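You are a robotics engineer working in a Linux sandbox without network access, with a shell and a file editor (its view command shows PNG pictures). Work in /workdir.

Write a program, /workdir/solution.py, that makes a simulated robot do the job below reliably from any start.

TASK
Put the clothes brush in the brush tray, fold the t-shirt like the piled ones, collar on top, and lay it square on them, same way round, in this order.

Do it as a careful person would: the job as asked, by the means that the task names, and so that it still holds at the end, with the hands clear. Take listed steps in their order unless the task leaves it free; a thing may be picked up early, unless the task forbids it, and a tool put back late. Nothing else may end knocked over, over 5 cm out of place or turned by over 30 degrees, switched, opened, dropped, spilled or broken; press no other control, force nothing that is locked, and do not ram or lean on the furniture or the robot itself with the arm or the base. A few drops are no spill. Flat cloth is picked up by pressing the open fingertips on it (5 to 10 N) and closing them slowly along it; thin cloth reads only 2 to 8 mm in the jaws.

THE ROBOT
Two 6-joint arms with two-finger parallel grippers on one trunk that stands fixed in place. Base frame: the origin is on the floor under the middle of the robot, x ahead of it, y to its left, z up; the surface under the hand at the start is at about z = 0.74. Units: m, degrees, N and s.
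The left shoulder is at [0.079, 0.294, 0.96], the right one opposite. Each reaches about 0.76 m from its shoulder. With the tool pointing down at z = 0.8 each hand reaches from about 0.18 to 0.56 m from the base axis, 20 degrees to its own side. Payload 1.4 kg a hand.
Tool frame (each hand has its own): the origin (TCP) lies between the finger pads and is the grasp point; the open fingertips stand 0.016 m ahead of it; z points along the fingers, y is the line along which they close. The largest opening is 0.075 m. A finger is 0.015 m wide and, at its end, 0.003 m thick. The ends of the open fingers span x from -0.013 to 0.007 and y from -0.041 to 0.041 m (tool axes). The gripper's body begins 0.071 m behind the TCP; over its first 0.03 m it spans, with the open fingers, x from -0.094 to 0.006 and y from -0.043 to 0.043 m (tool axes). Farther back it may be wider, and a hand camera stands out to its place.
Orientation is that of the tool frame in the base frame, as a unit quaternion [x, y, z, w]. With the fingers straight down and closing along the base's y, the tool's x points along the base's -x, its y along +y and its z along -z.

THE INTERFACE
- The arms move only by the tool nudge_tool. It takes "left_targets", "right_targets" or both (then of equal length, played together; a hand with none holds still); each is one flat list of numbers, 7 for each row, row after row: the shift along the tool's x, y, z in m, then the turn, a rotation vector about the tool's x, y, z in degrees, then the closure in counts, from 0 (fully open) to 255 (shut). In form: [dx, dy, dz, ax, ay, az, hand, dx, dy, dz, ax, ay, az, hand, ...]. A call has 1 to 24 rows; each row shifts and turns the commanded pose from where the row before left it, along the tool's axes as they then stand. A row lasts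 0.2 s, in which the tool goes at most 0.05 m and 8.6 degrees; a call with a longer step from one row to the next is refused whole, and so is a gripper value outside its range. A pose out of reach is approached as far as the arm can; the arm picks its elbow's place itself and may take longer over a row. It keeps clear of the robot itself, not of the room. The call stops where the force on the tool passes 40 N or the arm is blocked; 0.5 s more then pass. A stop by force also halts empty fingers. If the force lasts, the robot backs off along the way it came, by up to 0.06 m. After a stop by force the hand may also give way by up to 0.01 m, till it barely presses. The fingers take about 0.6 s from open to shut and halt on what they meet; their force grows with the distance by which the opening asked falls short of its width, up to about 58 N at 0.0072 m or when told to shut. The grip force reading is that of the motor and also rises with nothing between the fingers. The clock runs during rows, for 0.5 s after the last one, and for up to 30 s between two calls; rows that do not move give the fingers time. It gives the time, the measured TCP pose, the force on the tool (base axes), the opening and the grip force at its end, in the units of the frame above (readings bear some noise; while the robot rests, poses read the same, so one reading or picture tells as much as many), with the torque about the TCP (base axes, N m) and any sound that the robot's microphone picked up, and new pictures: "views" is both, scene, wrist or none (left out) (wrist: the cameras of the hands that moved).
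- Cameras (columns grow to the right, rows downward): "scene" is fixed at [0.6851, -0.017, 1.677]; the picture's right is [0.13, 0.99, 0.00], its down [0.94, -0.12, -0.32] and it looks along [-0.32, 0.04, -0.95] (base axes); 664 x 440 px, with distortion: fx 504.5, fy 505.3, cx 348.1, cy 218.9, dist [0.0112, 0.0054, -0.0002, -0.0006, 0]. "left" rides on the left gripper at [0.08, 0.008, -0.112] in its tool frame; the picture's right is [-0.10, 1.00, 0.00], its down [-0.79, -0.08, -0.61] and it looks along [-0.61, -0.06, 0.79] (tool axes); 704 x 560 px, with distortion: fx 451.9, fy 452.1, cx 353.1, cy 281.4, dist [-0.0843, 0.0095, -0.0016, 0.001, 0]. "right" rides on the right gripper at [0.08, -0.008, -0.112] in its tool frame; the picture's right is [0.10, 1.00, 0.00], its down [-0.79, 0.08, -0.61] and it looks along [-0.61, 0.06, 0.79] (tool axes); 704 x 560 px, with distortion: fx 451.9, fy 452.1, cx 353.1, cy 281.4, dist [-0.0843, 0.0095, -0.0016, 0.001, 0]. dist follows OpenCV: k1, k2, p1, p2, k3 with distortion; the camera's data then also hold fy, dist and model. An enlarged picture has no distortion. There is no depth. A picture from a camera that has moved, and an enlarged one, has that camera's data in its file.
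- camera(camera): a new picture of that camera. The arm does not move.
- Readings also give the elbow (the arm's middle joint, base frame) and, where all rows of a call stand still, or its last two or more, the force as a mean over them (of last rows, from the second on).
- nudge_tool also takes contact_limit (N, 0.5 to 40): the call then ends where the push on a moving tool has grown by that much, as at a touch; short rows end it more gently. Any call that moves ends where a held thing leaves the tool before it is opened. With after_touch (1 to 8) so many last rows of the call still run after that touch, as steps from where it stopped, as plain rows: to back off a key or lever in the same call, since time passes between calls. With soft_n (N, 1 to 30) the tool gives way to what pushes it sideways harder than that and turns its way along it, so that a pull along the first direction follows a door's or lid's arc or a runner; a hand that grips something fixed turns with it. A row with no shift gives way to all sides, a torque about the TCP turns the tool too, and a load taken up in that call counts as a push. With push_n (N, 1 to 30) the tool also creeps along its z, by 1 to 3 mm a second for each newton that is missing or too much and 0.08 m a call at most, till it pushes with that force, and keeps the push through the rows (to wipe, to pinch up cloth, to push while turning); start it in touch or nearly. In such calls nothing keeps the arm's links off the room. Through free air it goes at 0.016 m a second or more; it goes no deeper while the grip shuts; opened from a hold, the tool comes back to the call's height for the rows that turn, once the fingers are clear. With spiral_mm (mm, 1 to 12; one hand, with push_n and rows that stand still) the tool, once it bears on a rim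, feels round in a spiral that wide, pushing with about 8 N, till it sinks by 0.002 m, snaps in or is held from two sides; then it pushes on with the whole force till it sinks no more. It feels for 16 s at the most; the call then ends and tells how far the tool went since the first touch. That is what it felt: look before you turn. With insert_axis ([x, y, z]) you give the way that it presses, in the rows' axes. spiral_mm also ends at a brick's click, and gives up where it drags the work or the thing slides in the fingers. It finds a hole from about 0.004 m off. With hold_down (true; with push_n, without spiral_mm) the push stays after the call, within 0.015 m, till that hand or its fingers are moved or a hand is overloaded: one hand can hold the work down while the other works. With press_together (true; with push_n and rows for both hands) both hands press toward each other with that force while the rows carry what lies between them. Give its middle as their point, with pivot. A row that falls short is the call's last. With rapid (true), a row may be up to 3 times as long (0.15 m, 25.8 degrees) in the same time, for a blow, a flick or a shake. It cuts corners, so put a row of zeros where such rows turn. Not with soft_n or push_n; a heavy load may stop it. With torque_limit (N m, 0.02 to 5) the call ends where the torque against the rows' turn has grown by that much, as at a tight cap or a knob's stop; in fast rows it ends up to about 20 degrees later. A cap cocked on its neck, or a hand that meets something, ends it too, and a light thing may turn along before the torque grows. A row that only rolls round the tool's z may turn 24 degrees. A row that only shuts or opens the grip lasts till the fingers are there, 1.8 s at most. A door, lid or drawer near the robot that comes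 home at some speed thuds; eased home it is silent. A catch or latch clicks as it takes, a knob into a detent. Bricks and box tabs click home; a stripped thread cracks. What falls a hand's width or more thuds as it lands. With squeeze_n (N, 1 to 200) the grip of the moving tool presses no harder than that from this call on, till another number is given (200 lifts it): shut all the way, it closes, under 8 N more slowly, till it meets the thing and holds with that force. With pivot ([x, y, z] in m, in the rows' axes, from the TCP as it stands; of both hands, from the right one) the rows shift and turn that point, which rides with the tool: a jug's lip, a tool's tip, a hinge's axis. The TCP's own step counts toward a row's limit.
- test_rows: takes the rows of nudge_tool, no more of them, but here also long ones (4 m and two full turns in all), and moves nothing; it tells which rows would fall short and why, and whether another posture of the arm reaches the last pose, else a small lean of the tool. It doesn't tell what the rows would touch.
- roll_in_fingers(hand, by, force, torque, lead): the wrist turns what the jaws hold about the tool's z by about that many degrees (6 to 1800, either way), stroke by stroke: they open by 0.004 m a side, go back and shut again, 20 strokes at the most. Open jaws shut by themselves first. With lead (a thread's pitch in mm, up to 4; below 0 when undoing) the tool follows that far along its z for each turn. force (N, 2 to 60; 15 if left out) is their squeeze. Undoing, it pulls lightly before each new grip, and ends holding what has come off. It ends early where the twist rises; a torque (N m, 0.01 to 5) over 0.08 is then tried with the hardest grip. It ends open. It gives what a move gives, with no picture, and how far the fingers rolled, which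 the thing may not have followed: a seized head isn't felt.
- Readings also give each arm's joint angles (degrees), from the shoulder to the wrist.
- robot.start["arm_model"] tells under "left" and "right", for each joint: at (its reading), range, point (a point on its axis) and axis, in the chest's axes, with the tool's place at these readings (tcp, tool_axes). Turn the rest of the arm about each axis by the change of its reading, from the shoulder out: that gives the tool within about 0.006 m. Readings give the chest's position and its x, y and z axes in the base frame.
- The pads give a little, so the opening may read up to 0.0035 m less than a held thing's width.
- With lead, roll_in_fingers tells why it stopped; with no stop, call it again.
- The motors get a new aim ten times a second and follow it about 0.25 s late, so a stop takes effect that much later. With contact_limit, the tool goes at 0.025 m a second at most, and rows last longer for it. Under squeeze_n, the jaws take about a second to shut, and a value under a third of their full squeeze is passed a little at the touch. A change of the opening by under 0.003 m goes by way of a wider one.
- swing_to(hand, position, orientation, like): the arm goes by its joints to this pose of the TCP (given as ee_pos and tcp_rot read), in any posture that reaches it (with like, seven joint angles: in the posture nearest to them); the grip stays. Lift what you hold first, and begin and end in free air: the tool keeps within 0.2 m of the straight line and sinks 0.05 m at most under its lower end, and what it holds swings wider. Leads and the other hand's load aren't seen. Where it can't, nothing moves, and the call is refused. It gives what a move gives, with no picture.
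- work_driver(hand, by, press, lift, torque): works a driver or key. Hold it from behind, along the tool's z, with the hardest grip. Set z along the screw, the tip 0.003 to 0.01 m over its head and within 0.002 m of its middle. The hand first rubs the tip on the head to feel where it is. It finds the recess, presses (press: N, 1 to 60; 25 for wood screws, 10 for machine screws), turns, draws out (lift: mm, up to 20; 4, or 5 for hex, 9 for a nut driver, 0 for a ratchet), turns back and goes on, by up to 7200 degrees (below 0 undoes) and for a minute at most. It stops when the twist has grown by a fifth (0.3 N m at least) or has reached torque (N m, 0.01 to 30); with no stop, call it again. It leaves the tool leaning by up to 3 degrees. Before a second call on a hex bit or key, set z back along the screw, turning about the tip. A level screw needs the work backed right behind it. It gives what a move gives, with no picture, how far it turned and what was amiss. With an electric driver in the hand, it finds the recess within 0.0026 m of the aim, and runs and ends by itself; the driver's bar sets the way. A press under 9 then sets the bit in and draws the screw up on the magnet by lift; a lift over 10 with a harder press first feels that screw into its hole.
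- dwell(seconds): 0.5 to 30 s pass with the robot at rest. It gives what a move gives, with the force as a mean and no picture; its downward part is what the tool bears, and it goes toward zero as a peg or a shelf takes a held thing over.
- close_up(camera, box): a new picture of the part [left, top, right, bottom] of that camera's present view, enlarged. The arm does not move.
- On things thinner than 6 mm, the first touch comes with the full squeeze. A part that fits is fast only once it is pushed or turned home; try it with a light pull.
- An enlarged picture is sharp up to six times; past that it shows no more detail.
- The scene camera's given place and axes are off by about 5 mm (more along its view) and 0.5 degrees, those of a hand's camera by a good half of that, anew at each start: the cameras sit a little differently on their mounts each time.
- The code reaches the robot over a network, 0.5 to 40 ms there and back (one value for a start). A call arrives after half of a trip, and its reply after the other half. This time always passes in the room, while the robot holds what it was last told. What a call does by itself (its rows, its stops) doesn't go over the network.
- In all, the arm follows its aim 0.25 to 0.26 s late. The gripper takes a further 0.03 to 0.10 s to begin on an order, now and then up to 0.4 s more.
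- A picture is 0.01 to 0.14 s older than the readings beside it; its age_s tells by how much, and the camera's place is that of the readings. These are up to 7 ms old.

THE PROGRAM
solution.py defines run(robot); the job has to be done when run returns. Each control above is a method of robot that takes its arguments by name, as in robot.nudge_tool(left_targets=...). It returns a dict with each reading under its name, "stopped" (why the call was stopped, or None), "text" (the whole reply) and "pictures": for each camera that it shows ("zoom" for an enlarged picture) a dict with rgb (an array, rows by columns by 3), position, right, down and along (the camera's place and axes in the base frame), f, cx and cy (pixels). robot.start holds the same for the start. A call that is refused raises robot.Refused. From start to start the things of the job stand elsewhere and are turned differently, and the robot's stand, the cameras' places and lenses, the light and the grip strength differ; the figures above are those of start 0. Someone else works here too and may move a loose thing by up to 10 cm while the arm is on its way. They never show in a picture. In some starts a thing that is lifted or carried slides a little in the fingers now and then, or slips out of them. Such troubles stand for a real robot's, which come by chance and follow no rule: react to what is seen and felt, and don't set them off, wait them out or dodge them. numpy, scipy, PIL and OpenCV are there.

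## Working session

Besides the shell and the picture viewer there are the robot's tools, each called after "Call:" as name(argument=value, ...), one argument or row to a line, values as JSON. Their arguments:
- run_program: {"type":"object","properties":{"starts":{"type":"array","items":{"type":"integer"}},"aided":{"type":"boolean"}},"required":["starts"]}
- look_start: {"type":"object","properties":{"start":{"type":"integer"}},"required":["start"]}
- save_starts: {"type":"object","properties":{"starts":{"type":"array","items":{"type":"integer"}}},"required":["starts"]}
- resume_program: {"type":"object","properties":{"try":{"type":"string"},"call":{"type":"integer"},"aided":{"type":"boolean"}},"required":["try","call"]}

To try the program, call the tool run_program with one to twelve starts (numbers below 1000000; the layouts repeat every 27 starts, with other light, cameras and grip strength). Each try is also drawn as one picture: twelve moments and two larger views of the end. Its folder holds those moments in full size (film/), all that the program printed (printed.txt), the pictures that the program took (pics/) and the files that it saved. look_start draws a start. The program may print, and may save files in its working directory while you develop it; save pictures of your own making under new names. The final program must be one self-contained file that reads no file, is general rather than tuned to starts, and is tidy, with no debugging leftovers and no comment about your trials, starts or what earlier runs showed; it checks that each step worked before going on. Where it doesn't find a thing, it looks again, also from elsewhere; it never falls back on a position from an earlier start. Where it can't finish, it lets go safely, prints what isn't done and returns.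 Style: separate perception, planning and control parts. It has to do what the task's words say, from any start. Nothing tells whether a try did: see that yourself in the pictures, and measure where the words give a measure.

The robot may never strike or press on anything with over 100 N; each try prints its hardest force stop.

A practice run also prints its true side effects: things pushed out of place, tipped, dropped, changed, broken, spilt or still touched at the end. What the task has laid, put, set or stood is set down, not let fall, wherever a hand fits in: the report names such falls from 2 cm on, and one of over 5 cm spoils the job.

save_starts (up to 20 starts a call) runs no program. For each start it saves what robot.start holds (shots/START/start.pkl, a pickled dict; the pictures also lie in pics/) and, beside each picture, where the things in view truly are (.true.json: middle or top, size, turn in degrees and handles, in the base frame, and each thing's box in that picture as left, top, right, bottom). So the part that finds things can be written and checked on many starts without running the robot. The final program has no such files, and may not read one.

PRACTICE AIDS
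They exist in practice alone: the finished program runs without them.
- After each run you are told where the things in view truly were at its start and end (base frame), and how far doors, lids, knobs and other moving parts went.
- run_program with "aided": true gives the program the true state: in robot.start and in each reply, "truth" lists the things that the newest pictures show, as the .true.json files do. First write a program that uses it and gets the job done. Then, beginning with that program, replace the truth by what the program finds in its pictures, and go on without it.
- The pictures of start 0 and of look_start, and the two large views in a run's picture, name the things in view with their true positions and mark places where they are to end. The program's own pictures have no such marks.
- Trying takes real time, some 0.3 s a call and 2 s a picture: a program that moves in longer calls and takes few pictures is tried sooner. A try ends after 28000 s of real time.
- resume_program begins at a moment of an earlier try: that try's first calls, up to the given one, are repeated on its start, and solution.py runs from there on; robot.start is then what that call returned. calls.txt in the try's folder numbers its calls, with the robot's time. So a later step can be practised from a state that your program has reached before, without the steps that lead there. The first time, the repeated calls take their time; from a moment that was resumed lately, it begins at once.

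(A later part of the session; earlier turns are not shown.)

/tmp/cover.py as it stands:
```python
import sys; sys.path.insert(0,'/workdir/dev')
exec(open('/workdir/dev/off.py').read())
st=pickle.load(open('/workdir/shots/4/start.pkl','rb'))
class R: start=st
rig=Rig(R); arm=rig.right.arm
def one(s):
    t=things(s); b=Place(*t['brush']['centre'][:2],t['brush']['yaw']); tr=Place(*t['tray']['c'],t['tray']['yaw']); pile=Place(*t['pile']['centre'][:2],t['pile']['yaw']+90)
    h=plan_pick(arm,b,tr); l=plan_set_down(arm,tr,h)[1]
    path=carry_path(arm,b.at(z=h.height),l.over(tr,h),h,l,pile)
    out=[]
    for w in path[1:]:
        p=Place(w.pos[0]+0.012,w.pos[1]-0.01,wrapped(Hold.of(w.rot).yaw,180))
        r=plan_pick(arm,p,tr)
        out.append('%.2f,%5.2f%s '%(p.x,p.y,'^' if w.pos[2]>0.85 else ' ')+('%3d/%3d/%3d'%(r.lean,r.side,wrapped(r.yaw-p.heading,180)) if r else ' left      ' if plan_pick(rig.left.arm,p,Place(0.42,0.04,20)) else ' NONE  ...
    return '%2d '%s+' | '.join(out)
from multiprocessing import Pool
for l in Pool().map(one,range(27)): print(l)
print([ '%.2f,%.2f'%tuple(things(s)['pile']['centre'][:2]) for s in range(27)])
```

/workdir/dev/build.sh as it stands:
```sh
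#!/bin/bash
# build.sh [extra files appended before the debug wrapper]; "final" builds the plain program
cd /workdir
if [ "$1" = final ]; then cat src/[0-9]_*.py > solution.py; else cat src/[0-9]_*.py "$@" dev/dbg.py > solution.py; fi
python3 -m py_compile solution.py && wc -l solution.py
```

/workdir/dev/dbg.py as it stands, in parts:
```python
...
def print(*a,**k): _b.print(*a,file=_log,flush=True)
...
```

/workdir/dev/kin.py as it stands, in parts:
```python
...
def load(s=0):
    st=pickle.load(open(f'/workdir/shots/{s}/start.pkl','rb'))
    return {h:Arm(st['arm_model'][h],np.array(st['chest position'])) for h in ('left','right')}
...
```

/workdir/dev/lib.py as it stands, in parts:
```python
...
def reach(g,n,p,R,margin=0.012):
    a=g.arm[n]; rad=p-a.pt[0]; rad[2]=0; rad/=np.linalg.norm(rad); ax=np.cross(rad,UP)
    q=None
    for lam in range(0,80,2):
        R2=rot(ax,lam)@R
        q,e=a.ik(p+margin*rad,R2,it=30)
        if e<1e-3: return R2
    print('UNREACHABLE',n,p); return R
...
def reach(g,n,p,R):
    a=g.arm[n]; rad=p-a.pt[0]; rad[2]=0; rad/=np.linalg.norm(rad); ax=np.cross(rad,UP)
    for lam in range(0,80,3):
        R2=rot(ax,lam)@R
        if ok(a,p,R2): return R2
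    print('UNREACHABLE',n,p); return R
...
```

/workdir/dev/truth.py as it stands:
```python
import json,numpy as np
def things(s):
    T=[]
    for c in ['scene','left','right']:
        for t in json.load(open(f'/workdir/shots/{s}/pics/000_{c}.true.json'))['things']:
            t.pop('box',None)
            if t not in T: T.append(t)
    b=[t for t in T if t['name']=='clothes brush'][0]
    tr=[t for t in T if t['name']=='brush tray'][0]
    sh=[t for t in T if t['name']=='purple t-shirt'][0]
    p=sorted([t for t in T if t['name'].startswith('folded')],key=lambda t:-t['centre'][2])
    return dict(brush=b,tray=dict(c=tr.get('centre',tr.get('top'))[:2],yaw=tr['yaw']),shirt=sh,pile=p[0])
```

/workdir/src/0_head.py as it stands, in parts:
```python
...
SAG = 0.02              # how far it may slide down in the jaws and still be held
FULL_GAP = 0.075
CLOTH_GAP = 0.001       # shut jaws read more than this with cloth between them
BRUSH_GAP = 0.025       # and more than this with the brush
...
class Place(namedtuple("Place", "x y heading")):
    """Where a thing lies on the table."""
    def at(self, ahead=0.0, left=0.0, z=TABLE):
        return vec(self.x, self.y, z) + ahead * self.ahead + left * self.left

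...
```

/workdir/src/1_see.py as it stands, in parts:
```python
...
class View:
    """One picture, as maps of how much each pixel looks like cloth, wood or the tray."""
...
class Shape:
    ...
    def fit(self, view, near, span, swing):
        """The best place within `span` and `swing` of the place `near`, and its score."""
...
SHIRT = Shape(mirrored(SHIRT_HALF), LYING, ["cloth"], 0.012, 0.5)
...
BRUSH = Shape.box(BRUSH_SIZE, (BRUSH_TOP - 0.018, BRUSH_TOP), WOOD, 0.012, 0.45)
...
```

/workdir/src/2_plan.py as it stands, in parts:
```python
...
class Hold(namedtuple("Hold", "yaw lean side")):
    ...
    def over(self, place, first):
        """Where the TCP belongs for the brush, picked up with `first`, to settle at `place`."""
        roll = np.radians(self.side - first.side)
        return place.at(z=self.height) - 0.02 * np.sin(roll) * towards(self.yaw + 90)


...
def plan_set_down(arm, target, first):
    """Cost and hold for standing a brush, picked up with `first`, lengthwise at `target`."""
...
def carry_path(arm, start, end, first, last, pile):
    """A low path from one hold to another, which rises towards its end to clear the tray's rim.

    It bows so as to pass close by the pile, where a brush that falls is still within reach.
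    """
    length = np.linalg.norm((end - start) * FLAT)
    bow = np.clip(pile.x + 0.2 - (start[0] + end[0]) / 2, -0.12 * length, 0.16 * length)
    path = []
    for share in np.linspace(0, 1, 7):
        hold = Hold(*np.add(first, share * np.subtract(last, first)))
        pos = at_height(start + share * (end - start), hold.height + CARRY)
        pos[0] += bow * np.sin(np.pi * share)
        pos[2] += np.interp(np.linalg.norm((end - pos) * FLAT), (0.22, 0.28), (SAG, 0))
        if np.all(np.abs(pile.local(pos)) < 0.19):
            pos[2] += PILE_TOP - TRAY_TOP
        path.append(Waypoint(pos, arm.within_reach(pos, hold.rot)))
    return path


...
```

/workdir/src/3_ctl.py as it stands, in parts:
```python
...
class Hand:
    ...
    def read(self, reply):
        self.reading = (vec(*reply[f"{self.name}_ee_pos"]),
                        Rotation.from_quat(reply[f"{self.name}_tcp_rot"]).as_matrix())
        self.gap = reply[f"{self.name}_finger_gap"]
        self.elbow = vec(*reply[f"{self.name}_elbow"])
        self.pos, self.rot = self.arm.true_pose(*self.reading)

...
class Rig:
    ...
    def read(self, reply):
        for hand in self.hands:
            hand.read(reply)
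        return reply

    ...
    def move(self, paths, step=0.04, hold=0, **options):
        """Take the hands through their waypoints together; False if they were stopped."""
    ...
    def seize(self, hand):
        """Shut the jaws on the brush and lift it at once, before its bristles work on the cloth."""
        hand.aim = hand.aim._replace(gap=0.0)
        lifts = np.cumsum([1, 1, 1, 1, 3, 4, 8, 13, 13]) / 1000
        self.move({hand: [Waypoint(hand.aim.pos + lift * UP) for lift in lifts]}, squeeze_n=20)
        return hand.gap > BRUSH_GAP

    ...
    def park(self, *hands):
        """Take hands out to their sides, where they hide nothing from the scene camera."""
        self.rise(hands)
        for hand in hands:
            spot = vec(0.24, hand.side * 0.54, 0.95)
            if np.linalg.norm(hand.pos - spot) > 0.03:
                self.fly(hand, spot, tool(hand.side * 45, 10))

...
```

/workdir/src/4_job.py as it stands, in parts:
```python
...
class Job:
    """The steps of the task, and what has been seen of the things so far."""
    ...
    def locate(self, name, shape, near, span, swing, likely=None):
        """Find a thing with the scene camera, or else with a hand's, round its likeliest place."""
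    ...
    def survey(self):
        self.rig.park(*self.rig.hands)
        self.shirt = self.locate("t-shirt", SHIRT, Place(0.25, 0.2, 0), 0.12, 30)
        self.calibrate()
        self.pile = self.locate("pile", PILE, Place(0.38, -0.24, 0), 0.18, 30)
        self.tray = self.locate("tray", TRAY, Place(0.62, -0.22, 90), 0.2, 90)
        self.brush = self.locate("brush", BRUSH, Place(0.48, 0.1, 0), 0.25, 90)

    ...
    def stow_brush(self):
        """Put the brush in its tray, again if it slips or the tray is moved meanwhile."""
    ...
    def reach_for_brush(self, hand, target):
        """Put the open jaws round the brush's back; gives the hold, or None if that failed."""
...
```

```bash
cd /workdir; python3 - <<'EOF'
p='/workdir/src/2_plan.py'; s=open(p).read()
s=s.replace('''    It bows so as to pass close by the pile, where a brush that falls is still within reach.
''','''    It bows round the pile, or else rises over that too, and stays where a fallen brush is in reach.
''')
s=s.replace("np.clip(pile.x + 0.2 - (start[0] + end[0]) / 2, -0.12 * length, 0.16 * length)","np.clip(EASY_REACH - (start[0] + end[0]) / 2, -0.15 * length, 0.15 * length)")
open(p,'w').write(s)
p='/workdir/src/0_head.py'; s=open(p).read()
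s=s.replace('''FULL_GAP = 0.075
''','''EASY_REACH = 0.57       # this far ahead, it can be picked up whichever way it lies
FULL_GAP = 0.075
''')
open(p,'w').write(s)
EOF
python3 /tmp/cover.py | egrep '\^|NONE|left|^ (4|7) |^(10|20|23)'
cat > /tmp/x_drop.py <<'EOF'
_pp=plan_pick
def plan_pick(arm,b,t):
    r=_pp(arm,b,t); print('     plan_pick',r and np.round(r), r and np.round(plan_set_down(arm,t,r)[1])); return r
def experiment(robot):
    job=Job(robot); job.survey(); rig=job.rig; hand=rig.right
    first=job.reach_for_brush(hand,job.tray); rig.seize(hand)
    last=plan_set_down(hand.arm,job.tray,first)[1]; end=last.over(job.tray,first)
    path=carry_path(hand.arm,hand.aim.pos,end,first,last,job.pile)
    k=DROP[int(abs(robot.start['left_contact_force'][0])*10)%len(DROP)]
    rig.move({hand:path[:k]}); print('DROP at',k)
    rig.move({hand:[path[k]._replace(gap=0.07)]},step=0.02,squeeze_n=200)
    rig.park(hand); job.brush=job.locate("brush", BRUSH, Place(0.52, -0.06, 0), 0.36, 90, job.tray)
    job.stow_brush()
DROP=(3,4,4)
EOF
dev/build.sh /tmp/x_drop.py
```

```text
 4 0.54, 0.03   20/ 16/  0 | 0.56,-0.02   20/ 12/  0 | 0.58,-0.07   20/-20/  0 | 0.62,-0.12   20/ 16/  0 | 0.67,-0.17   30/ 24/  0 | 0.73,-0.21   NONE      
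 7 0.54, 0.04   30/  4/  0 | 0.56,-0.01   30/  0/  0 | 0.58,-0.07   30/  0/  0 | 0.61,-0.12   30/  0/  0 | 0.64,-0.17   30/ -4/  0 | 0.67,-0.22   30/-16/  0
10 0.51, 0.02   30/  4/  0 | 0.55,-0.03   30/  4/  0 | 0.58,-0.09   30/  4/  0 | 0.62,-0.14   30/  8/  0 | 0.66,-0.20   30/ 16/  0 | 0.69,-0.25   30/ 24/  0
20 0.55, 0.01    0/-16/  0 | 0.56,-0.05    0/-12/  0 | 0.58,-0.12    0/ 12/  0 | 0.60,-0.18    0/ 12/  0 | 0.63,-0.25    0/ 16/  0 | 0.66,-0.32    0/ 20/  0
23 0.52,-0.03    0/ 16/  0 | 0.55,-0.09    0/ 16/  0 | 0.58,-0.14   20/  8/  0 | 0.61,-0.20    0/-12/  0 | 0.64,-0.26    0/-16/  0 | 0.67,-0.31    0/ 24/  0
24 0.55, 0.02   30/ 12/  0 | 0.56,-0.03    0/-12/  0 | 0.58,-0.09^   0/-12/  0 | 0.60,-0.14    0/-12/  0 | 0.62,-0.20   20/ 12/  0 | 0.64,-0.25    0/-16/  0
1414 solution.py
```

Call:
run_program(
  starts=[193,166,139,196,169,172,185,173,182,164],
  aided=true,
)

```text
start 193: the program ran to its end; ended at 50 s after 49 calls; force stops 0; side effects: none; picture: runs/059_start193/film.png
truly, at the start (base frame, m): clothes brush middle [0.52, 0.09, 0.761], turned -25.0 degrees; brush tray top [0.721, -0.203, 0.744], turned -82.0 degrees; purple t-shirt middle [0.519, 0.19, 0.742], its own corners (two of the hem, then the upper outer ends) [[0.259, 0.008, 0.742], [0.259, 0.372, 0.743], [0.646, 0.465, 0.743], [0.646, -0.085, 0.743]], the middle of its top edge [0.743, 0.19, 0.742], 100% lying open; folded purple t-shirt middle [0.378, -0.247, 0.792], turned -90.0 degrees; folded purple t-shirt middle [0.378, -0.246, 0.771], turned -88.0 degrees; folded purple t-shirt middle [0.382, -0.253, 0.75], turned -91.0 degrees
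truly, at the end (base frame, m): clothes brush middle [0.737, -0.191, 0.761], turned -79.0 degrees; brush tray top [0.721, -0.203, 0.744], turned -82.0 degrees; purple t-shirt middle [0.519, 0.189, 0.742], its own corners (two of the hem, then the upper outer ends) [[0.259, 0.008, 0.742], [0.26, 0.372, 0.742], [0.646, 0.463, 0.742], [0.645, -0.085, 0.742]], the middle of its top edge [0.742, 0.189, 0.742], 100% lying open; folded purple t-shirt middle [0.378, -0.247, 0.792], turned -90.0 degrees; folded purple t-shirt middle [0.378, -0.246, 0.771], turned -88.0 degrees; folded purple t-shirt middle [0.382, -0.253, 0.75], turned -91.0 degrees

start 166: the program ran to its end; ended at 51 s after 49 calls; force stops 0; side effects: none; picture: runs/059_start166/film.png
truly, at the start (base frame, m): clothes brush middle [0.52, 0.09, 0.761], turned -25.0 degrees; brush tray top [0.721, -0.203, 0.744], turned -82.0 degrees; purple t-shirt middle [0.519, 0.19, 0.742], its own corners (two of the hem, then the upper outer ends) [[0.259, 0.008, 0.742], [0.259, 0.372, 0.743], [0.646, 0.465, 0.743], [0.646, -0.085, 0.743]], the middle of its top edge [0.743, 0.19, 0.742], 100% lying open; folded purple t-shirt middle [0.378, -0.247, 0.792], turned -90.0 degrees; folded purple t-shirt middle [0.378, -0.246, 0.771], turned -88.0 degrees; folded purple t-shirt middle [0.382, -0.253, 0.75], turned -91.0 degrees
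truly, at the end (base frame, m): clothes brush middle [0.735, -0.198, 0.761], turned -81.0 degrees; brush tray top [0.721, -0.203, 0.744], turned -82.0 degrees; purple t-shirt middle [0.508, 0.168, 0.742], its own corners (two of the hem, then the upper outer ends) [[0.241, 0.003, 0.742], [0.267, 0.367, 0.743], [0.644, 0.435, 0.742], [0.621, -0.109, 0.742]], the middle of its top edge [0.729, 0.157, 0.742], 100% lying open; folded purple t-shirt middle [0.378, -0.247, 0.792], turned -90.0 degrees; folded purple t-shirt middle [0.378, -0.246, 0.771], turned -88.0 degrees; folded purple t-shirt middle [0.382, -0.253, 0.75], turned -91.0 degrees

start 139: the program ran to its end; ended at 52 s after 49 calls; force stops 0; side effects: none; picture: runs/059_start139/film.png
truly, at the start (base frame, m): clothes brush middle [0.52, 0.09, 0.761], turned -25.0 degrees; brush tray top [0.721, -0.203, 0.744], turned -82.0 degrees; purple t-shirt middle [0.519, 0.19, 0.742], its own corners (two of the hem, then the upper outer ends) [[0.259, 0.008, 0.742], [0.259, 0.372, 0.743], [0.646, 0.465, 0.743], [0.646, -0.085, 0.743]], the middle of its top edge [0.743, 0.19, 0.742], 100% lying open; folded purple t-shirt middle [0.378, -0.247, 0.792], turned -90.0 degrees; folded purple t-shirt middle [0.378, -0.246, 0.771], turned -88.0 degrees; folded purple t-shirt middle [0.382, -0.253, 0.75], turned -91.0 degrees
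truly, at the end (base frame, m): clothes brush middle [0.735, -0.199, 0.761], turned -93.0 degrees; brush tray top [0.72, -0.203, 0.744], turned -82.0 degrees; purple t-shirt middle [0.519, 0.19, 0.742], its own corners (two of the hem, then the upper outer ends) [[0.26, 0.007, 0.742], [0.259, 0.372, 0.742], [0.646, 0.465, 0.742], [0.645, -0.084, 0.742]], the middle of its top edge [0.743, 0.19, 0.742], 100% lying open; folded purple t-shirt middle [0.378, -0.247, 0.792], turned -90.0 degrees; folded purple t-shirt middle [0.378, -0.246, 0.771], turned -88.0 degrees; folded purple t-shirt middle [0.382, -0.253, 0.75], turned -91.0 degrees

start 196: the program ran to its end; ended at 51 s after 49 calls; force stops 0; side effects: none; picture: runs/059_start196/film.png
truly, at the start (base frame, m): clothes brush middle [0.517, 0.097, 0.761], turned -12.0 degrees; brush tray top [0.658, -0.208, 0.744], turned -121.0 degrees; purple t-shirt middle [0.519, 0.19, 0.742], its own corners (two of the hem, then the upper outer ends) [[0.259, 0.008, 0.742], [0.259, 0.372, 0.743], [0.646, 0.465, 0.743], [0.646, -0.085, 0.743]], the middle of its top edge [0.743, 0.19, 0.742], 100% lying open; folded purple t-shirt middle [0.383, -0.24, 0.792], turned -88.0 degrees; folded purple t-shirt middle [0.384, -0.238, 0.771], turned -87.0 degrees; folded purple t-shirt middle [0.388, -0.245, 0.75], turned -90.0 degrees
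truly, at the end (base frame, m): clothes brush middle [0.654, -0.201, 0.761], turned 58.0 degrees; brush tray top [0.658, -0.208, 0.744], turned -121.0 degrees; purple t-shirt middle [0.519, 0.19, 0.742], its own corners (two of the hem, then the upper outer ends) [[0.259, 0.008, 0.742], [0.259, 0.372, 0.742], [0.646, 0.465, 0.742], [0.646, -0.084, 0.742]], the middle of its top edge [0.743, 0.19, 0.742], 100% lying open; folded purple t-shirt middle [0.383, -0.24, 0.792], turned -88.0 degrees; folded purple t-shirt middle [0.384, -0.238, 0.771], turned -87.0 degrees; folded purple t-shirt middle [0.388, -0.245, 0.75], turned -90.0 degrees

start 169: the program ran to its end; ended at 50 s after 49 calls; force stops 1, the hardest at 40 N; side effects: none; picture: runs/059_start169/film.png
truly, at the start (base frame, m): clothes brush middle [0.517, 0.097, 0.761], turned -12.0 degrees; brush tray top [0.658, -0.208, 0.744], turned -121.0 degrees; purple t-shirt middle [0.519, 0.19, 0.742], its own corners (two of the hem, then the upper outer ends) [[0.259, 0.008, 0.742], [0.259, 0.372, 0.743], [0.646, 0.465, 0.743], [0.646, -0.085, 0.743]], the middle of its top edge [0.743, 0.19, 0.742], 100% lying open; folded purple t-shirt middle [0.383, -0.24, 0.792], turned -88.0 degrees; folded purple t-shirt middle [0.384, -0.238, 0.771], turned -87.0 degrees; folded purple t-shirt middle [0.388, -0.245, 0.75], turned -90.0 degrees
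truly, at the end (base frame, m): clothes brush middle [0.649, -0.211, 0.761], turned 58.0 degrees; brush tray top [0.656, -0.206, 0.744], turned -121.0 degrees; purple t-shirt middle [0.519, 0.188, 0.742], its own corners (two of the hem, then the upper outer ends) [[0.265, 0.004, 0.742], [0.26, 0.369, 0.742], [0.645, 0.462, 0.742], [0.643, -0.085, 0.741]], the middle of its top edge [0.741, 0.188, 0.742], 100% lying open; folded purple t-shirt middle [0.383, -0.24, 0.792], turned -88.0 degrees; folded purple t-shirt middle [0.384, -0.238, 0.771], turned -87.0 degrees; folded purple t-shirt middle [0.388, -0.245, 0.75], turned -90.0 degrees

start 172: the program ran to its end; ended at 49 s after 49 calls; force stops 0; side effects: none; picture: runs/059_start172/film.png
truly, at the start (base frame, m): clothes brush middle [0.47, 0.09, 0.761], turned -25.0 degrees; brush tray top [0.685, -0.241, 0.744], turned -52.0 degrees; purple t-shirt middle [0.469, 0.19, 0.742], its own corners (two of the hem, then the upper outer ends) [[0.209, 0.008, 0.742], [0.209, 0.372, 0.743], [0.596, 0.465, 0.743], [0.596, -0.085, 0.743]], the middle of its top edge [0.693, 0.19, 0.742], 100% lying open; folded purple t-shirt middle [0.333, -0.254, 0.792], turned -89.0 degrees; folded purple t-shirt middle [0.334, -0.252, 0.771], turned -88.0 degrees; folded purple t-shirt middle [0.337, -0.259, 0.75], turned -90.0 degrees
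truly, at the end (base frame, m): clothes brush middle [0.685, -0.24, 0.761], turned -50.0 degrees; brush tray top [0.685, -0.241, 0.744], turned -52.0 degrees; purple t-shirt middle [0.469, 0.19, 0.742], its own corners (two of the hem, then the upper outer ends) [[0.209, 0.008, 0.742], [0.209, 0.372, 0.742], [0.596, 0.465, 0.742], [0.596, -0.082, 0.742]], the middle of its top edge [0.693, 0.19, 0.742], 100% lying open; folded purple t-shirt middle [0.333, -0.254, 0.792], turned -89.0 degrees; folded purple t-shirt middle [0.334, -0.252, 0.771], turned -88.0 degrees; folded purple t-shirt middle [0.337, -0.259, 0.75], turned -90.0 degrees

start 185: the program ran to its end; ended at 47 s after 49 calls; force stops 0; side effects: none; picture: runs/059_start185/film.png
truly, at the start (base frame, m): clothes brush middle [0.472, 0.038, 0.761], turned -12.0 degrees; brush tray top [0.662, -0.302, 0.744], turned -90.0 degrees; purple t-shirt middle [0.469, 0.14, 0.742], its own corners (two of the hem, then the upper outer ends) [[0.209, -0.042, 0.742], [0.209, 0.322, 0.743], [0.596, 0.415, 0.743], [0.596, -0.135, 0.743]], the middle of its top edge [0.693, 0.14, 0.742], 100% lying open; folded purple t-shirt middle [0.334, -0.242, 0.792], turned -88.0 degrees; folded purple t-shirt middle [0.336, -0.239, 0.771], turned -87.0 degrees; folded purple t-shirt middle [0.339, -0.247, 0.75], turned -90.0 degrees; brush tray middle [0.662, -0.302, 0.752], turned -90.0 degrees
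truly, at the end (base frame, m): clothes brush middle [0.668, -0.308, 0.761], turned -93.0 degrees; brush tray top [0.662, -0.302, 0.744], turned -90.0 degrees; purple t-shirt middle [0.469, 0.14, 0.742], its own corners (two of the hem, then the upper outer ends) [[0.209, -0.042, 0.742], [0.209, 0.322, 0.742], [0.596, 0.415, 0.742], [0.596, -0.131, 0.742]], the middle of its top edge [0.693, 0.14, 0.742], 100% lying open; folded purple t-shirt middle [0.334, -0.242, 0.792], turned -88.0 degrees; folded purple t-shirt middle [0.336, -0.239, 0.771], turned -87.0 degrees; folded purple t-shirt middle [0.339, -0.247, 0.75], turned -90.0 degrees

start 173: the program ran to its end; ended at 48 s after 49 calls; force stops 0; side effects: none; picture: runs/059_start173/film.png
truly, at the start (base frame, m): clothes brush middle [0.462, 0.094, 0.761], turned -26.0 degrees; brush tray top [0.587, -0.259, 0.744], turned -108.0 degrees; purple t-shirt middle [0.469, 0.19, 0.742], its own corners (two of the hem, then the upper outer ends) [[0.209, 0.008, 0.742], [0.209, 0.372, 0.743], [0.596, 0.465, 0.743], [0.596, -0.085, 0.743]], the middle of its top edge [0.693, 0.19, 0.742], 100% lying open; folded purple t-shirt middle [0.334, -0.263, 0.792], turned -91.0 degrees; folded purple t-shirt middle [0.332, -0.263, 0.771], turned -90.0 degrees; folded purple t-shirt middle [0.337, -0.271, 0.75], turned -93.0 degrees; brush tray middle [0.587, -0.259, 0.752], turned -108.0 degrees
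truly, at the end (base frame, m): clothes brush middle [0.583, -0.25, 0.761], turned 71.0 degrees; brush tray top [0.587, -0.259, 0.744], turned -108.0 degrees; purple t-shirt middle [0.469, 0.19, 0.742], its own corners (two of the hem, then the upper outer ends) [[0.21, 0.007, 0.742], [0.209, 0.372, 0.742], [0.596, 0.464, 0.742], [0.594, -0.084, 0.741]], the middle of its top edge [0.693, 0.19, 0.742], 100% lying open; folded purple t-shirt middle [0.334, -0.263, 0.792], turned -91.0 degrees; folded purple t-shirt middle [0.332, -0.263, 0.771], turned -90.0 degrees; folded purple t-shirt middle [0.337, -0.271, 0.75], turned -93.0 degrees

start 182: the program ran to its end; ended at 50 s after 49 calls; force stops 0; side effects: none; picture: runs/059_start182/film.png
truly, at the start (base frame, m): clothes brush middle [0.52, 0.09, 0.761], turned -25.0 degrees; brush tray top [0.643, -0.305, 0.744], turned -102.0 degrees; purple t-shirt middle [0.519, 0.19, 0.742], its own corners (two of the hem, then the upper outer ends) [[0.259, 0.008, 0.742], [0.259, 0.372, 0.743], [0.646, 0.465, 0.743], [0.646, -0.085, 0.743]], the middle of its top edge [0.743, 0.19, 0.742], 100% lying open; folded purple t-shirt middle [0.375, -0.238, 0.792], turned -89.0 degrees; folded purple t-shirt middle [0.376, -0.235, 0.771], turned -87.0 degrees; folded purple t-shirt middle [0.38, -0.243, 0.75], turned -90.0 degrees
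truly, at the end (base frame, m): clothes brush middle [0.647, -0.308, 0.761], turned -101.0 degrees; brush tray top [0.643, -0.305, 0.744], turned -102.0 degrees; purple t-shirt middle [0.519, 0.19, 0.742], its own corners (two of the hem, then the upper outer ends) [[0.259, 0.008, 0.742], [0.259, 0.372, 0.742], [0.646, 0.465, 0.742], [0.643, -0.083, 0.741]], the middle of its top edge [0.743, 0.19, 0.742], 100% lying open; folded purple t-shirt middle [0.375, -0.238, 0.792], turned -89.0 degrees; folded purple t-shirt middle [0.376, -0.235, 0.771], turned -87.0 degrees; folded purple t-shirt middle [0.38, -0.243, 0.75], turned -90.0 degrees

start 164: the program ran to its end; ended at 52 s after 49 calls; force stops 0; side effects: none; picture: runs/059_start164/film.png
truly, at the start (base frame, m): clothes brush middle [0.47, 0.09, 0.761], turned -25.0 degrees; brush tray top [0.589, -0.301, 0.744], turned -92.0 degrees; purple t-shirt middle [0.469, 0.19, 0.742], its own corners (two of the hem, then the upper outer ends) [[0.209, 0.008, 0.742], [0.209, 0.372, 0.743], [0.596, 0.465, 0.743], [0.596, -0.085, 0.743]], the middle of its top edge [0.693, 0.19, 0.742], 100% lying open; folded purple t-shirt middle [0.335, -0.249, 0.792], turned -89.0 degrees; folded purple t-shirt middle [0.336, -0.247, 0.771], turned -88.0 degrees; folded purple t-shirt middle [0.339, -0.255, 0.75], turned -91.0 degrees; brush tray middle [0.589, -0.301, 0.752], turned -92.0 degrees
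truly, at the end (base frame, m): clothes brush middle [0.582, -0.307, 0.761], turned -91.0 degrees; brush tray top [0.589, -0.301, 0.744], turned -92.0 degrees; purple t-shirt middle [0.469, 0.19, 0.742], its own corners (two of the hem, then the upper outer ends) [[0.209, 0.008, 0.742], [0.209, 0.372, 0.742], [0.596, 0.465, 0.742], [0.596, -0.084, 0.742]], the middle of its top edge [0.693, 0.19, 0.742], 100% lying open; folded purple t-shirt middle [0.335, -0.249, 0.792], turned -89.0 degrees; folded purple t-shirt middle [0.336, -0.247, 0.771], turned -88.0 degrees; folded purple t-shirt middle [0.339, -0.255, 0.75], turned -91.0 degrees
```

```bash
cd /workdir; for s in 169 166; do grep -v -E 'fit TRAY' runs/059_start$s/log.txt | sed -n '/^\[2[45]\]/,/<unhand/p' | cut -c1-175 | sed -e "s/'corners'.*//" | head -48; echo; done
```

```text
[24] cam right <sight_brush<reach_for_brush<experiment
     fit BRUSH (0.512 0.097 -11.1) -> (0.514 0.104 -13.8) 0.98
[25] nudge <reach_for_brush<experiment t=19.9 real=40 
       r [0.519 0.111 0.777] e[0 3 6] a1 F[-7 -4  4] gap 0.0636
[26] nudge <seize<experiment t=24.6 real=65 stopped in row 9 (right hand): the force on the tool passed its limit at 40 N (the readings are from after the stop); the commanded
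       r [0.501 0.091 0.774] e[-18 -17 -42] a7 F[-8 -7 -5] gap 0.0419 stops so far: 1, the hardest at 40 N stopped in row 9 (right hand): the force on the tool passed its limi
[27] nudge <experiment t=26.4 real=72 
       r [ 0.546 -0.01   0.837] e[ 0 -1  4] a2 F[6 4 0] gap 0.0419 stops so far: 1, the hardest at 40 N
DROP at 3
[28] nudge <experiment t=27.5 real=79 
       r [ 0.572 -0.06   0.838] e[ 2 -2  3] a2 F[ 7  3 -1] gap 0.0699 heard: thud stops so far: 1, the hardest at 40 N
[29] nudge <rise<park<experiment t=28.4 real=80 
       r [ 0.577 -0.057  0.882] e[7 1 2] a2 F[ 1  0 -2] gap 0.0699 stops so far: 1, the hardest at 40 N
[30] swing <fly<park<experiment t=30.0 real=82 
       r [ 0.243 -0.542  0.95 ] e[ 3 -2  0] a1 F[ 2 -3  0] gap 0.0699 stops so far: 1, the hardest at 40 N
[31] cam scene <locate<experiment
        TRUE clothes brush {'centre': [0.571, -0.012, 0.76], 'yaw': 0.0, 'tilt': 2}
        TRUE purple t-shirt {'centre': [0.519, 0.188, 0.742], 
     fit BRUSH (0.520 -0.060 0.0) -> (0.565 -0.011 1.0) 1.00
===== stow_brush [] after call 31
     plan_pick [ 1. 30.  0.] [59. 30. -8.]
     plan_pick [ 1. 30.  0.] [59. 30. -8.]
[32] swing <fly<sight_brush<reach_for_brush t=32.6 real=87 
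       r [ 0.538 -0.009  0.902] e[-2  3  2] a2 F[-6 -4 -1] gap 0.0699 stops so far: 1, the hardest at 40 N
[33] nudge <sight_brush<reach_for_brush<carry_brush t=33.5 real=88 
       r [ 0.531 -0.014  0.822] e[-9 -2  0] a2 F[0 0 2] gap 0.0725 stops so far: 1, the hardest at 40 N
[34] cam right <sight_brush<reach_for_brush<carry_brush
     fit BRUSH (0.565 -0.011 1.0) -> (0.570 -0.008 -0.6) 0.98
[35] nudge <reach_for_brush<carry_brush<stow_brush t=34.9 real=92 
       r [ 0.574 -0.003  0.772] e[2 4 3] a1 F[-7 -5  1] gap 0.0636 stops so far: 1, the hardest at 40 N
[36] nudge <seize<carry_brush<stow_brush t=38.7 real=115 
       r [ 0.573 -0.005  0.81 ] e[ 1  1 -4] a0 F[ 1  1 -2] gap 0.0416 stops so far: 1, the hardest at 40 N
[37] nudge <carry_brush<stow_brush<experiment t=40.7 real=119 
       r [ 0.575 -0.11   0.83 ] e[-4 -3 -5] a2 F[ 5  2 -2] gap 0.0416 stops so far: 1, the hardest at 40 N
[38] cam scene <carry_brush<stow_brush<experiment
        TRUE clothes brush {'centre': [0.571, -0.117, 0.817], 'yaw': 27.0, 'tilt': 5}
        TRUE purple t-shirt {'centre': [0.519, 0.188, 0.742], 
[39] nudge <carry_brush<stow_brush<experiment t=42.6 real=123 
       r [ 0.653 -0.21   0.838] e[ 3 -2  2] a2 F[-9  0  0] gap 0.0416 stops so far: 1, the hardest at 40 N
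[40] cam scene <carry_brush<stow_brush<experiment
        TRUE clothes brush {'centre': [0.65, -0.216, 0.826], 'yaw': 57.0, 'tilt': 10}
[41] nudge <carry_brush<stow_brush<experiment t=43.4 real=125 
       r [ 0.642 -0.208  0.798] e[-6 -2 -2] a2 F[0 0 0] gap 0.0416 stops so far: 1, the hardest at 40 N
[42] nudge <carry_brush<stow_brush<experiment t=44.5 real=127 
       r [ 0.653 -0.208  0.774] e[-3 -1  2] a1 F[-9 -2  2] gap 0.0415 stops so far: 1, the hardest at 40 N
[43] nudge <set_gap<unhand<carry_brush t=45.6 real=127 

[24] cam right <sight_brush<reach_for_brush<experiment
     fit BRUSH (0.521 0.088 -25.6) -> (0.523 0.088 -25.0) 1.00
[25] nudge <reach_for_brush<experiment t=20.0 real=40 
       r [0.524 0.09  0.776] e[-1 -2  1] a1 F[-7 -6  1] gap 0.0635
[26] nudge <seize<experiment t=23.7 real=72 
       r [0.526 0.094 0.814] e[ 0  1 -5] a0 F[ 0  0 -4] gap 0.0447
[27] nudge <experiment t=25.9 real=76 
       r [ 0.566 -0.057  0.837] e[-4  0 -5] a2 F[ 7  3 -2] gap 0.0447
DROP at 4
[28] nudge <experiment t=27.8 real=84 
       r [ 0.606 -0.106  0.843] e[-2  1  1] a1 F[1 1 2] gap 0.0702
[29] nudge <rise<park<experiment t=28.5 real=84 
       r [ 0.612 -0.104  0.88 ] e[4 3 0] a2 F[ 1  0 -2] gap 0.0702
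[30] swing <fly<park<experiment t=30.1 real=86 
       r [ 0.242 -0.544  0.95 ] e[ 2 -4  0] a2 F[ 4 -3  1] gap 0.0702
[31] cam scene <locate<experiment
        TRUE clothes brush {'centre': [0.561, -0.073, 0.761], 'yaw': -55.0, 'tilt': 1}
        TRUE purple t-shirt {'centre': [0.508, 0.168, 0.742], 
     fit BRUSH (0.520 -0.060 0.0) -> (0.560 -0.074 -54.9) 0.98
===== stow_brush [] after call 31
     plan_pick [-55.   0.  12.] [-82.   0.  36.]
     plan_pick [-55.   0.  12.] [-82.   0.  36.]
[32] swing <fly<sight_brush<reach_for_brush t=33.2 real=91 
       r [ 0.553 -0.078  0.903] e[2 2 3] a2 F[-8 -3 -2] gap 0.0702
[33] nudge <sight_brush<reach_for_brush<carry_brush t=34.7 real=93 
       r [ 0.551 -0.082  0.832] e[-1 -2  1] a1 F[-1 -1  2] gap 0.075
[34] cam right <sight_brush<reach_for_brush<carry_brush
     fit BRUSH (0.560 -0.074 -54.9) -> (0.564 -0.070 -54.9) 0.99
[35] nudge <reach_for_brush<carry_brush<stow_brush t=36.1 real=95 
       r [ 0.563 -0.073  0.773] e[-2 -3  2] a1 F[-7 -4  0] gap 0.064
[36] nudge <seize<carry_brush<stow_brush t=38.4 real=104 
       r [ 0.568 -0.071  0.812] e[ 3 -1 -5] a1 F[ 0 -1 -2] gap 0.044
[37] nudge <carry_brush<stow_brush<experiment t=40.3 real=107 
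       r [ 0.603 -0.142  0.833] e[-5 -4 -7] a2 F[ 8  1 -2] gap 0.044
[38] cam scene <carry_brush<stow_brush<experiment
        TRUE clothes brush {'centre': [0.603, -0.14, 0.817], 'yaw': -67.0, 'tilt': 10}
        TRUE purple t-shirt {'centre': [0.508, 0.168, 0.742], 
[39] nudge <carry_brush<stow_brush<experiment t=42.1 real=110 
       r [ 0.71  -0.206  0.843] e[-1  1  0] a1 F[-11   0  -1] gap 0.044
[40] cam scene <carry_brush<stow_brush<experiment
        TRUE clothes brush {'centre': [0.712, -0.201, 0.827], 'yaw': -80.0, 'tilt': 24}
[41] nudge <carry_brush<stow_brush<experiment t=42.9 real=112 
       r [ 0.706 -0.208  0.806] e[-7  0 -1] a2 F[0 0 1] gap 0.044
[42] nudge <carry_brush<stow_brush<experiment t=44.1 real=114 
       r [ 0.718 -0.207  0.783] e[1 1 6] a1 F[-2  0  4] gap 0.0441
[43] nudge <set_gap<unhand<carry_brush t=46.0 real=116 
```

```bash
cd /workdir; cat > dev/seize_stats.py <<'EOF'
import sys; sys.path.insert(0,'/workdir/dev')
exec(open('/workdir/dev/off.py').read())
import json
def view(f):
    j=json.load(open(f[:-4]+'.json')); j['rgb']=cv2.imread(f)[...,::-1].copy()
    return View(j,np.eye(4),[])
def one(d):
    calls=[l.split() for l in open(d+'/calls.txt')]
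    T=[float(c[1]) for c in calls]; K=[c[3] for c in calls]
    i=next((i for i in range(20,len(K)-2) if K[i-2:i+3]==['swing_to','nudge_tool','camera','nudge_tool','nudge_tool']),None)
    if i is None: return None
    dur=T[i+2]-T[i+1]
    pics=sorted(glob.glob(d+'/pics/*.png')); hand=[k for k,f in enumerate(pics) if not f.endswith('scene.png')]
    k=[k for k in hand if int(os.path.basename(pics[k])[:3])>20]
    repick=len(k)>1 and pics[k[1]].endswith('right.png') and int(os.path.basename(pics[k[1]])[:3])<46
    s=int(d.split('_start')[1]); t=things(s%27); oc=np.array(t['shirt']['own_corners']); p0=Place(*(oc[0]+oc[1])[:2]/2,0)
    after=pics[k[1]-1] if len(k)>1 else pics[-1]
    a=SHIRT.fit(view(pics[k[0]-1]),p0,0.036,10); b=SHIRT.fit(view(after),p0,0.06,10)
    return d.split('/')[-1],round(dur,1),repick,round(1e3*max(np.linalg.norm(a[0].at(u)-b[0].at(u)) for u in (0,0.5))),round(float(b[1]-a[1]),2)
from multiprocessing import Pool
ds=[d for t in sys.argv[1:] for d in sorted(glob.glob('/workdir/runs/%s_start*'%t))]
R=[r for r in Pool().map(one,ds) if r]
for name,sel in (('short',[r for r in R if r[1]<3.3]),('long',[r for r in R if r[1]>=3.3])):
    print(name,len(sel),'repicks',[r[0] for r in sel if r[2]],'\n  moved>6mm',[(r[0],r[1],r[3],r[4]) for r in sel if r[3]>6], '\n  durs',sorted(r[1] for r in sel))
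EOF
python3 dev/seize_stats.py 042 043 044 045 046 048 049 050 051 054 055 056
```

```text
short 50 repicks ['042_start125', '049_start141', '049_start146', '055_start179'] 
  moved>6mm [] 
  durs [2.3, 2.3, 2.3, 2.3, 2.3, 2.3, 2.3, 2.3, 2.3, 2.3, 2.3, 2.3, 2.3, 2.3, 2.4, 2.4, 2.4, 2.4, 2.4, 2.4, 2.4, 2.4, 2.4, 2.4, 2.4, 2.4, 2.4, 2.4, 2.4, 2.4, 2.5, 2.5, 2.5, 2.5, 2.5, 2.5, 2.6, 2.7, 2.7, 2.7, 2.7, 2.8, 2.8, 2.9, 2.9, 3.0, 3.0, 3.0, 3.1, 3.2]
long 63 repicks ['043_start128', '050_start156', '056_start194'] 
  moved>6mm [('042_start120', 3.3, 12, 0.08), ('046_start132', 3.8, 33, -0.07), ('049_start149', 3.8, 8, 0.06), ('050_start156', 3.9, 21, -0.06), ('050_start162', 3.9, 16, 0.02), ('054_start153', 3.9, 7, -0.05), ('054_start156', 3.8, 20, -0.05)] 
  durs [3.3, 3.3, 3.3, 3.3, 3.3, 3.4, 3.5, 3.5, 3.5, 3.5, 3.5, 3.6, 3.7, 3.7, 3.7, 3.7, 3.7, 3.7, 3.7, 3.7, 3.7, 3.7, 3.7, 3.7, 3.7, 3.7, 3.7, 3.7, 3.7, 3.8, 3.8, 3.8, 3.8, 3.8, 3.8, 3.8, 3.8, 3.8, 3.8, 3.9, 3.9, 3.9, 3.9, 3.9, 3.9, 3.9, 4.0, 4.0, 4.0, 4.0, 4.0, 4.0, 4.0, 4.0, 4.1, 4.1, 4.1, 4.2, 4.2, 4.2, 5.5, 5.7, 6.1]
```

```bash
cd /workdir; sed -i 's/lifts = np.cumsum(\[1, 1, 1, 1, 3, 4, 8, 13, 13\])/lifts = np.cumsum([1.5, 0.5, 1, 1, 3, 4, 8, 13, 13])/' src/3_ctl.py; grep -n 'lifts =' src/3_ctl.py; dev/build.sh /tmp/x_brush.py
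```

```text
160:        lifts = np.cumsum([1.5, 0.5, 1, 1, 3, 4, 8, 13, 13]) / 1000
1405 solution.py
```

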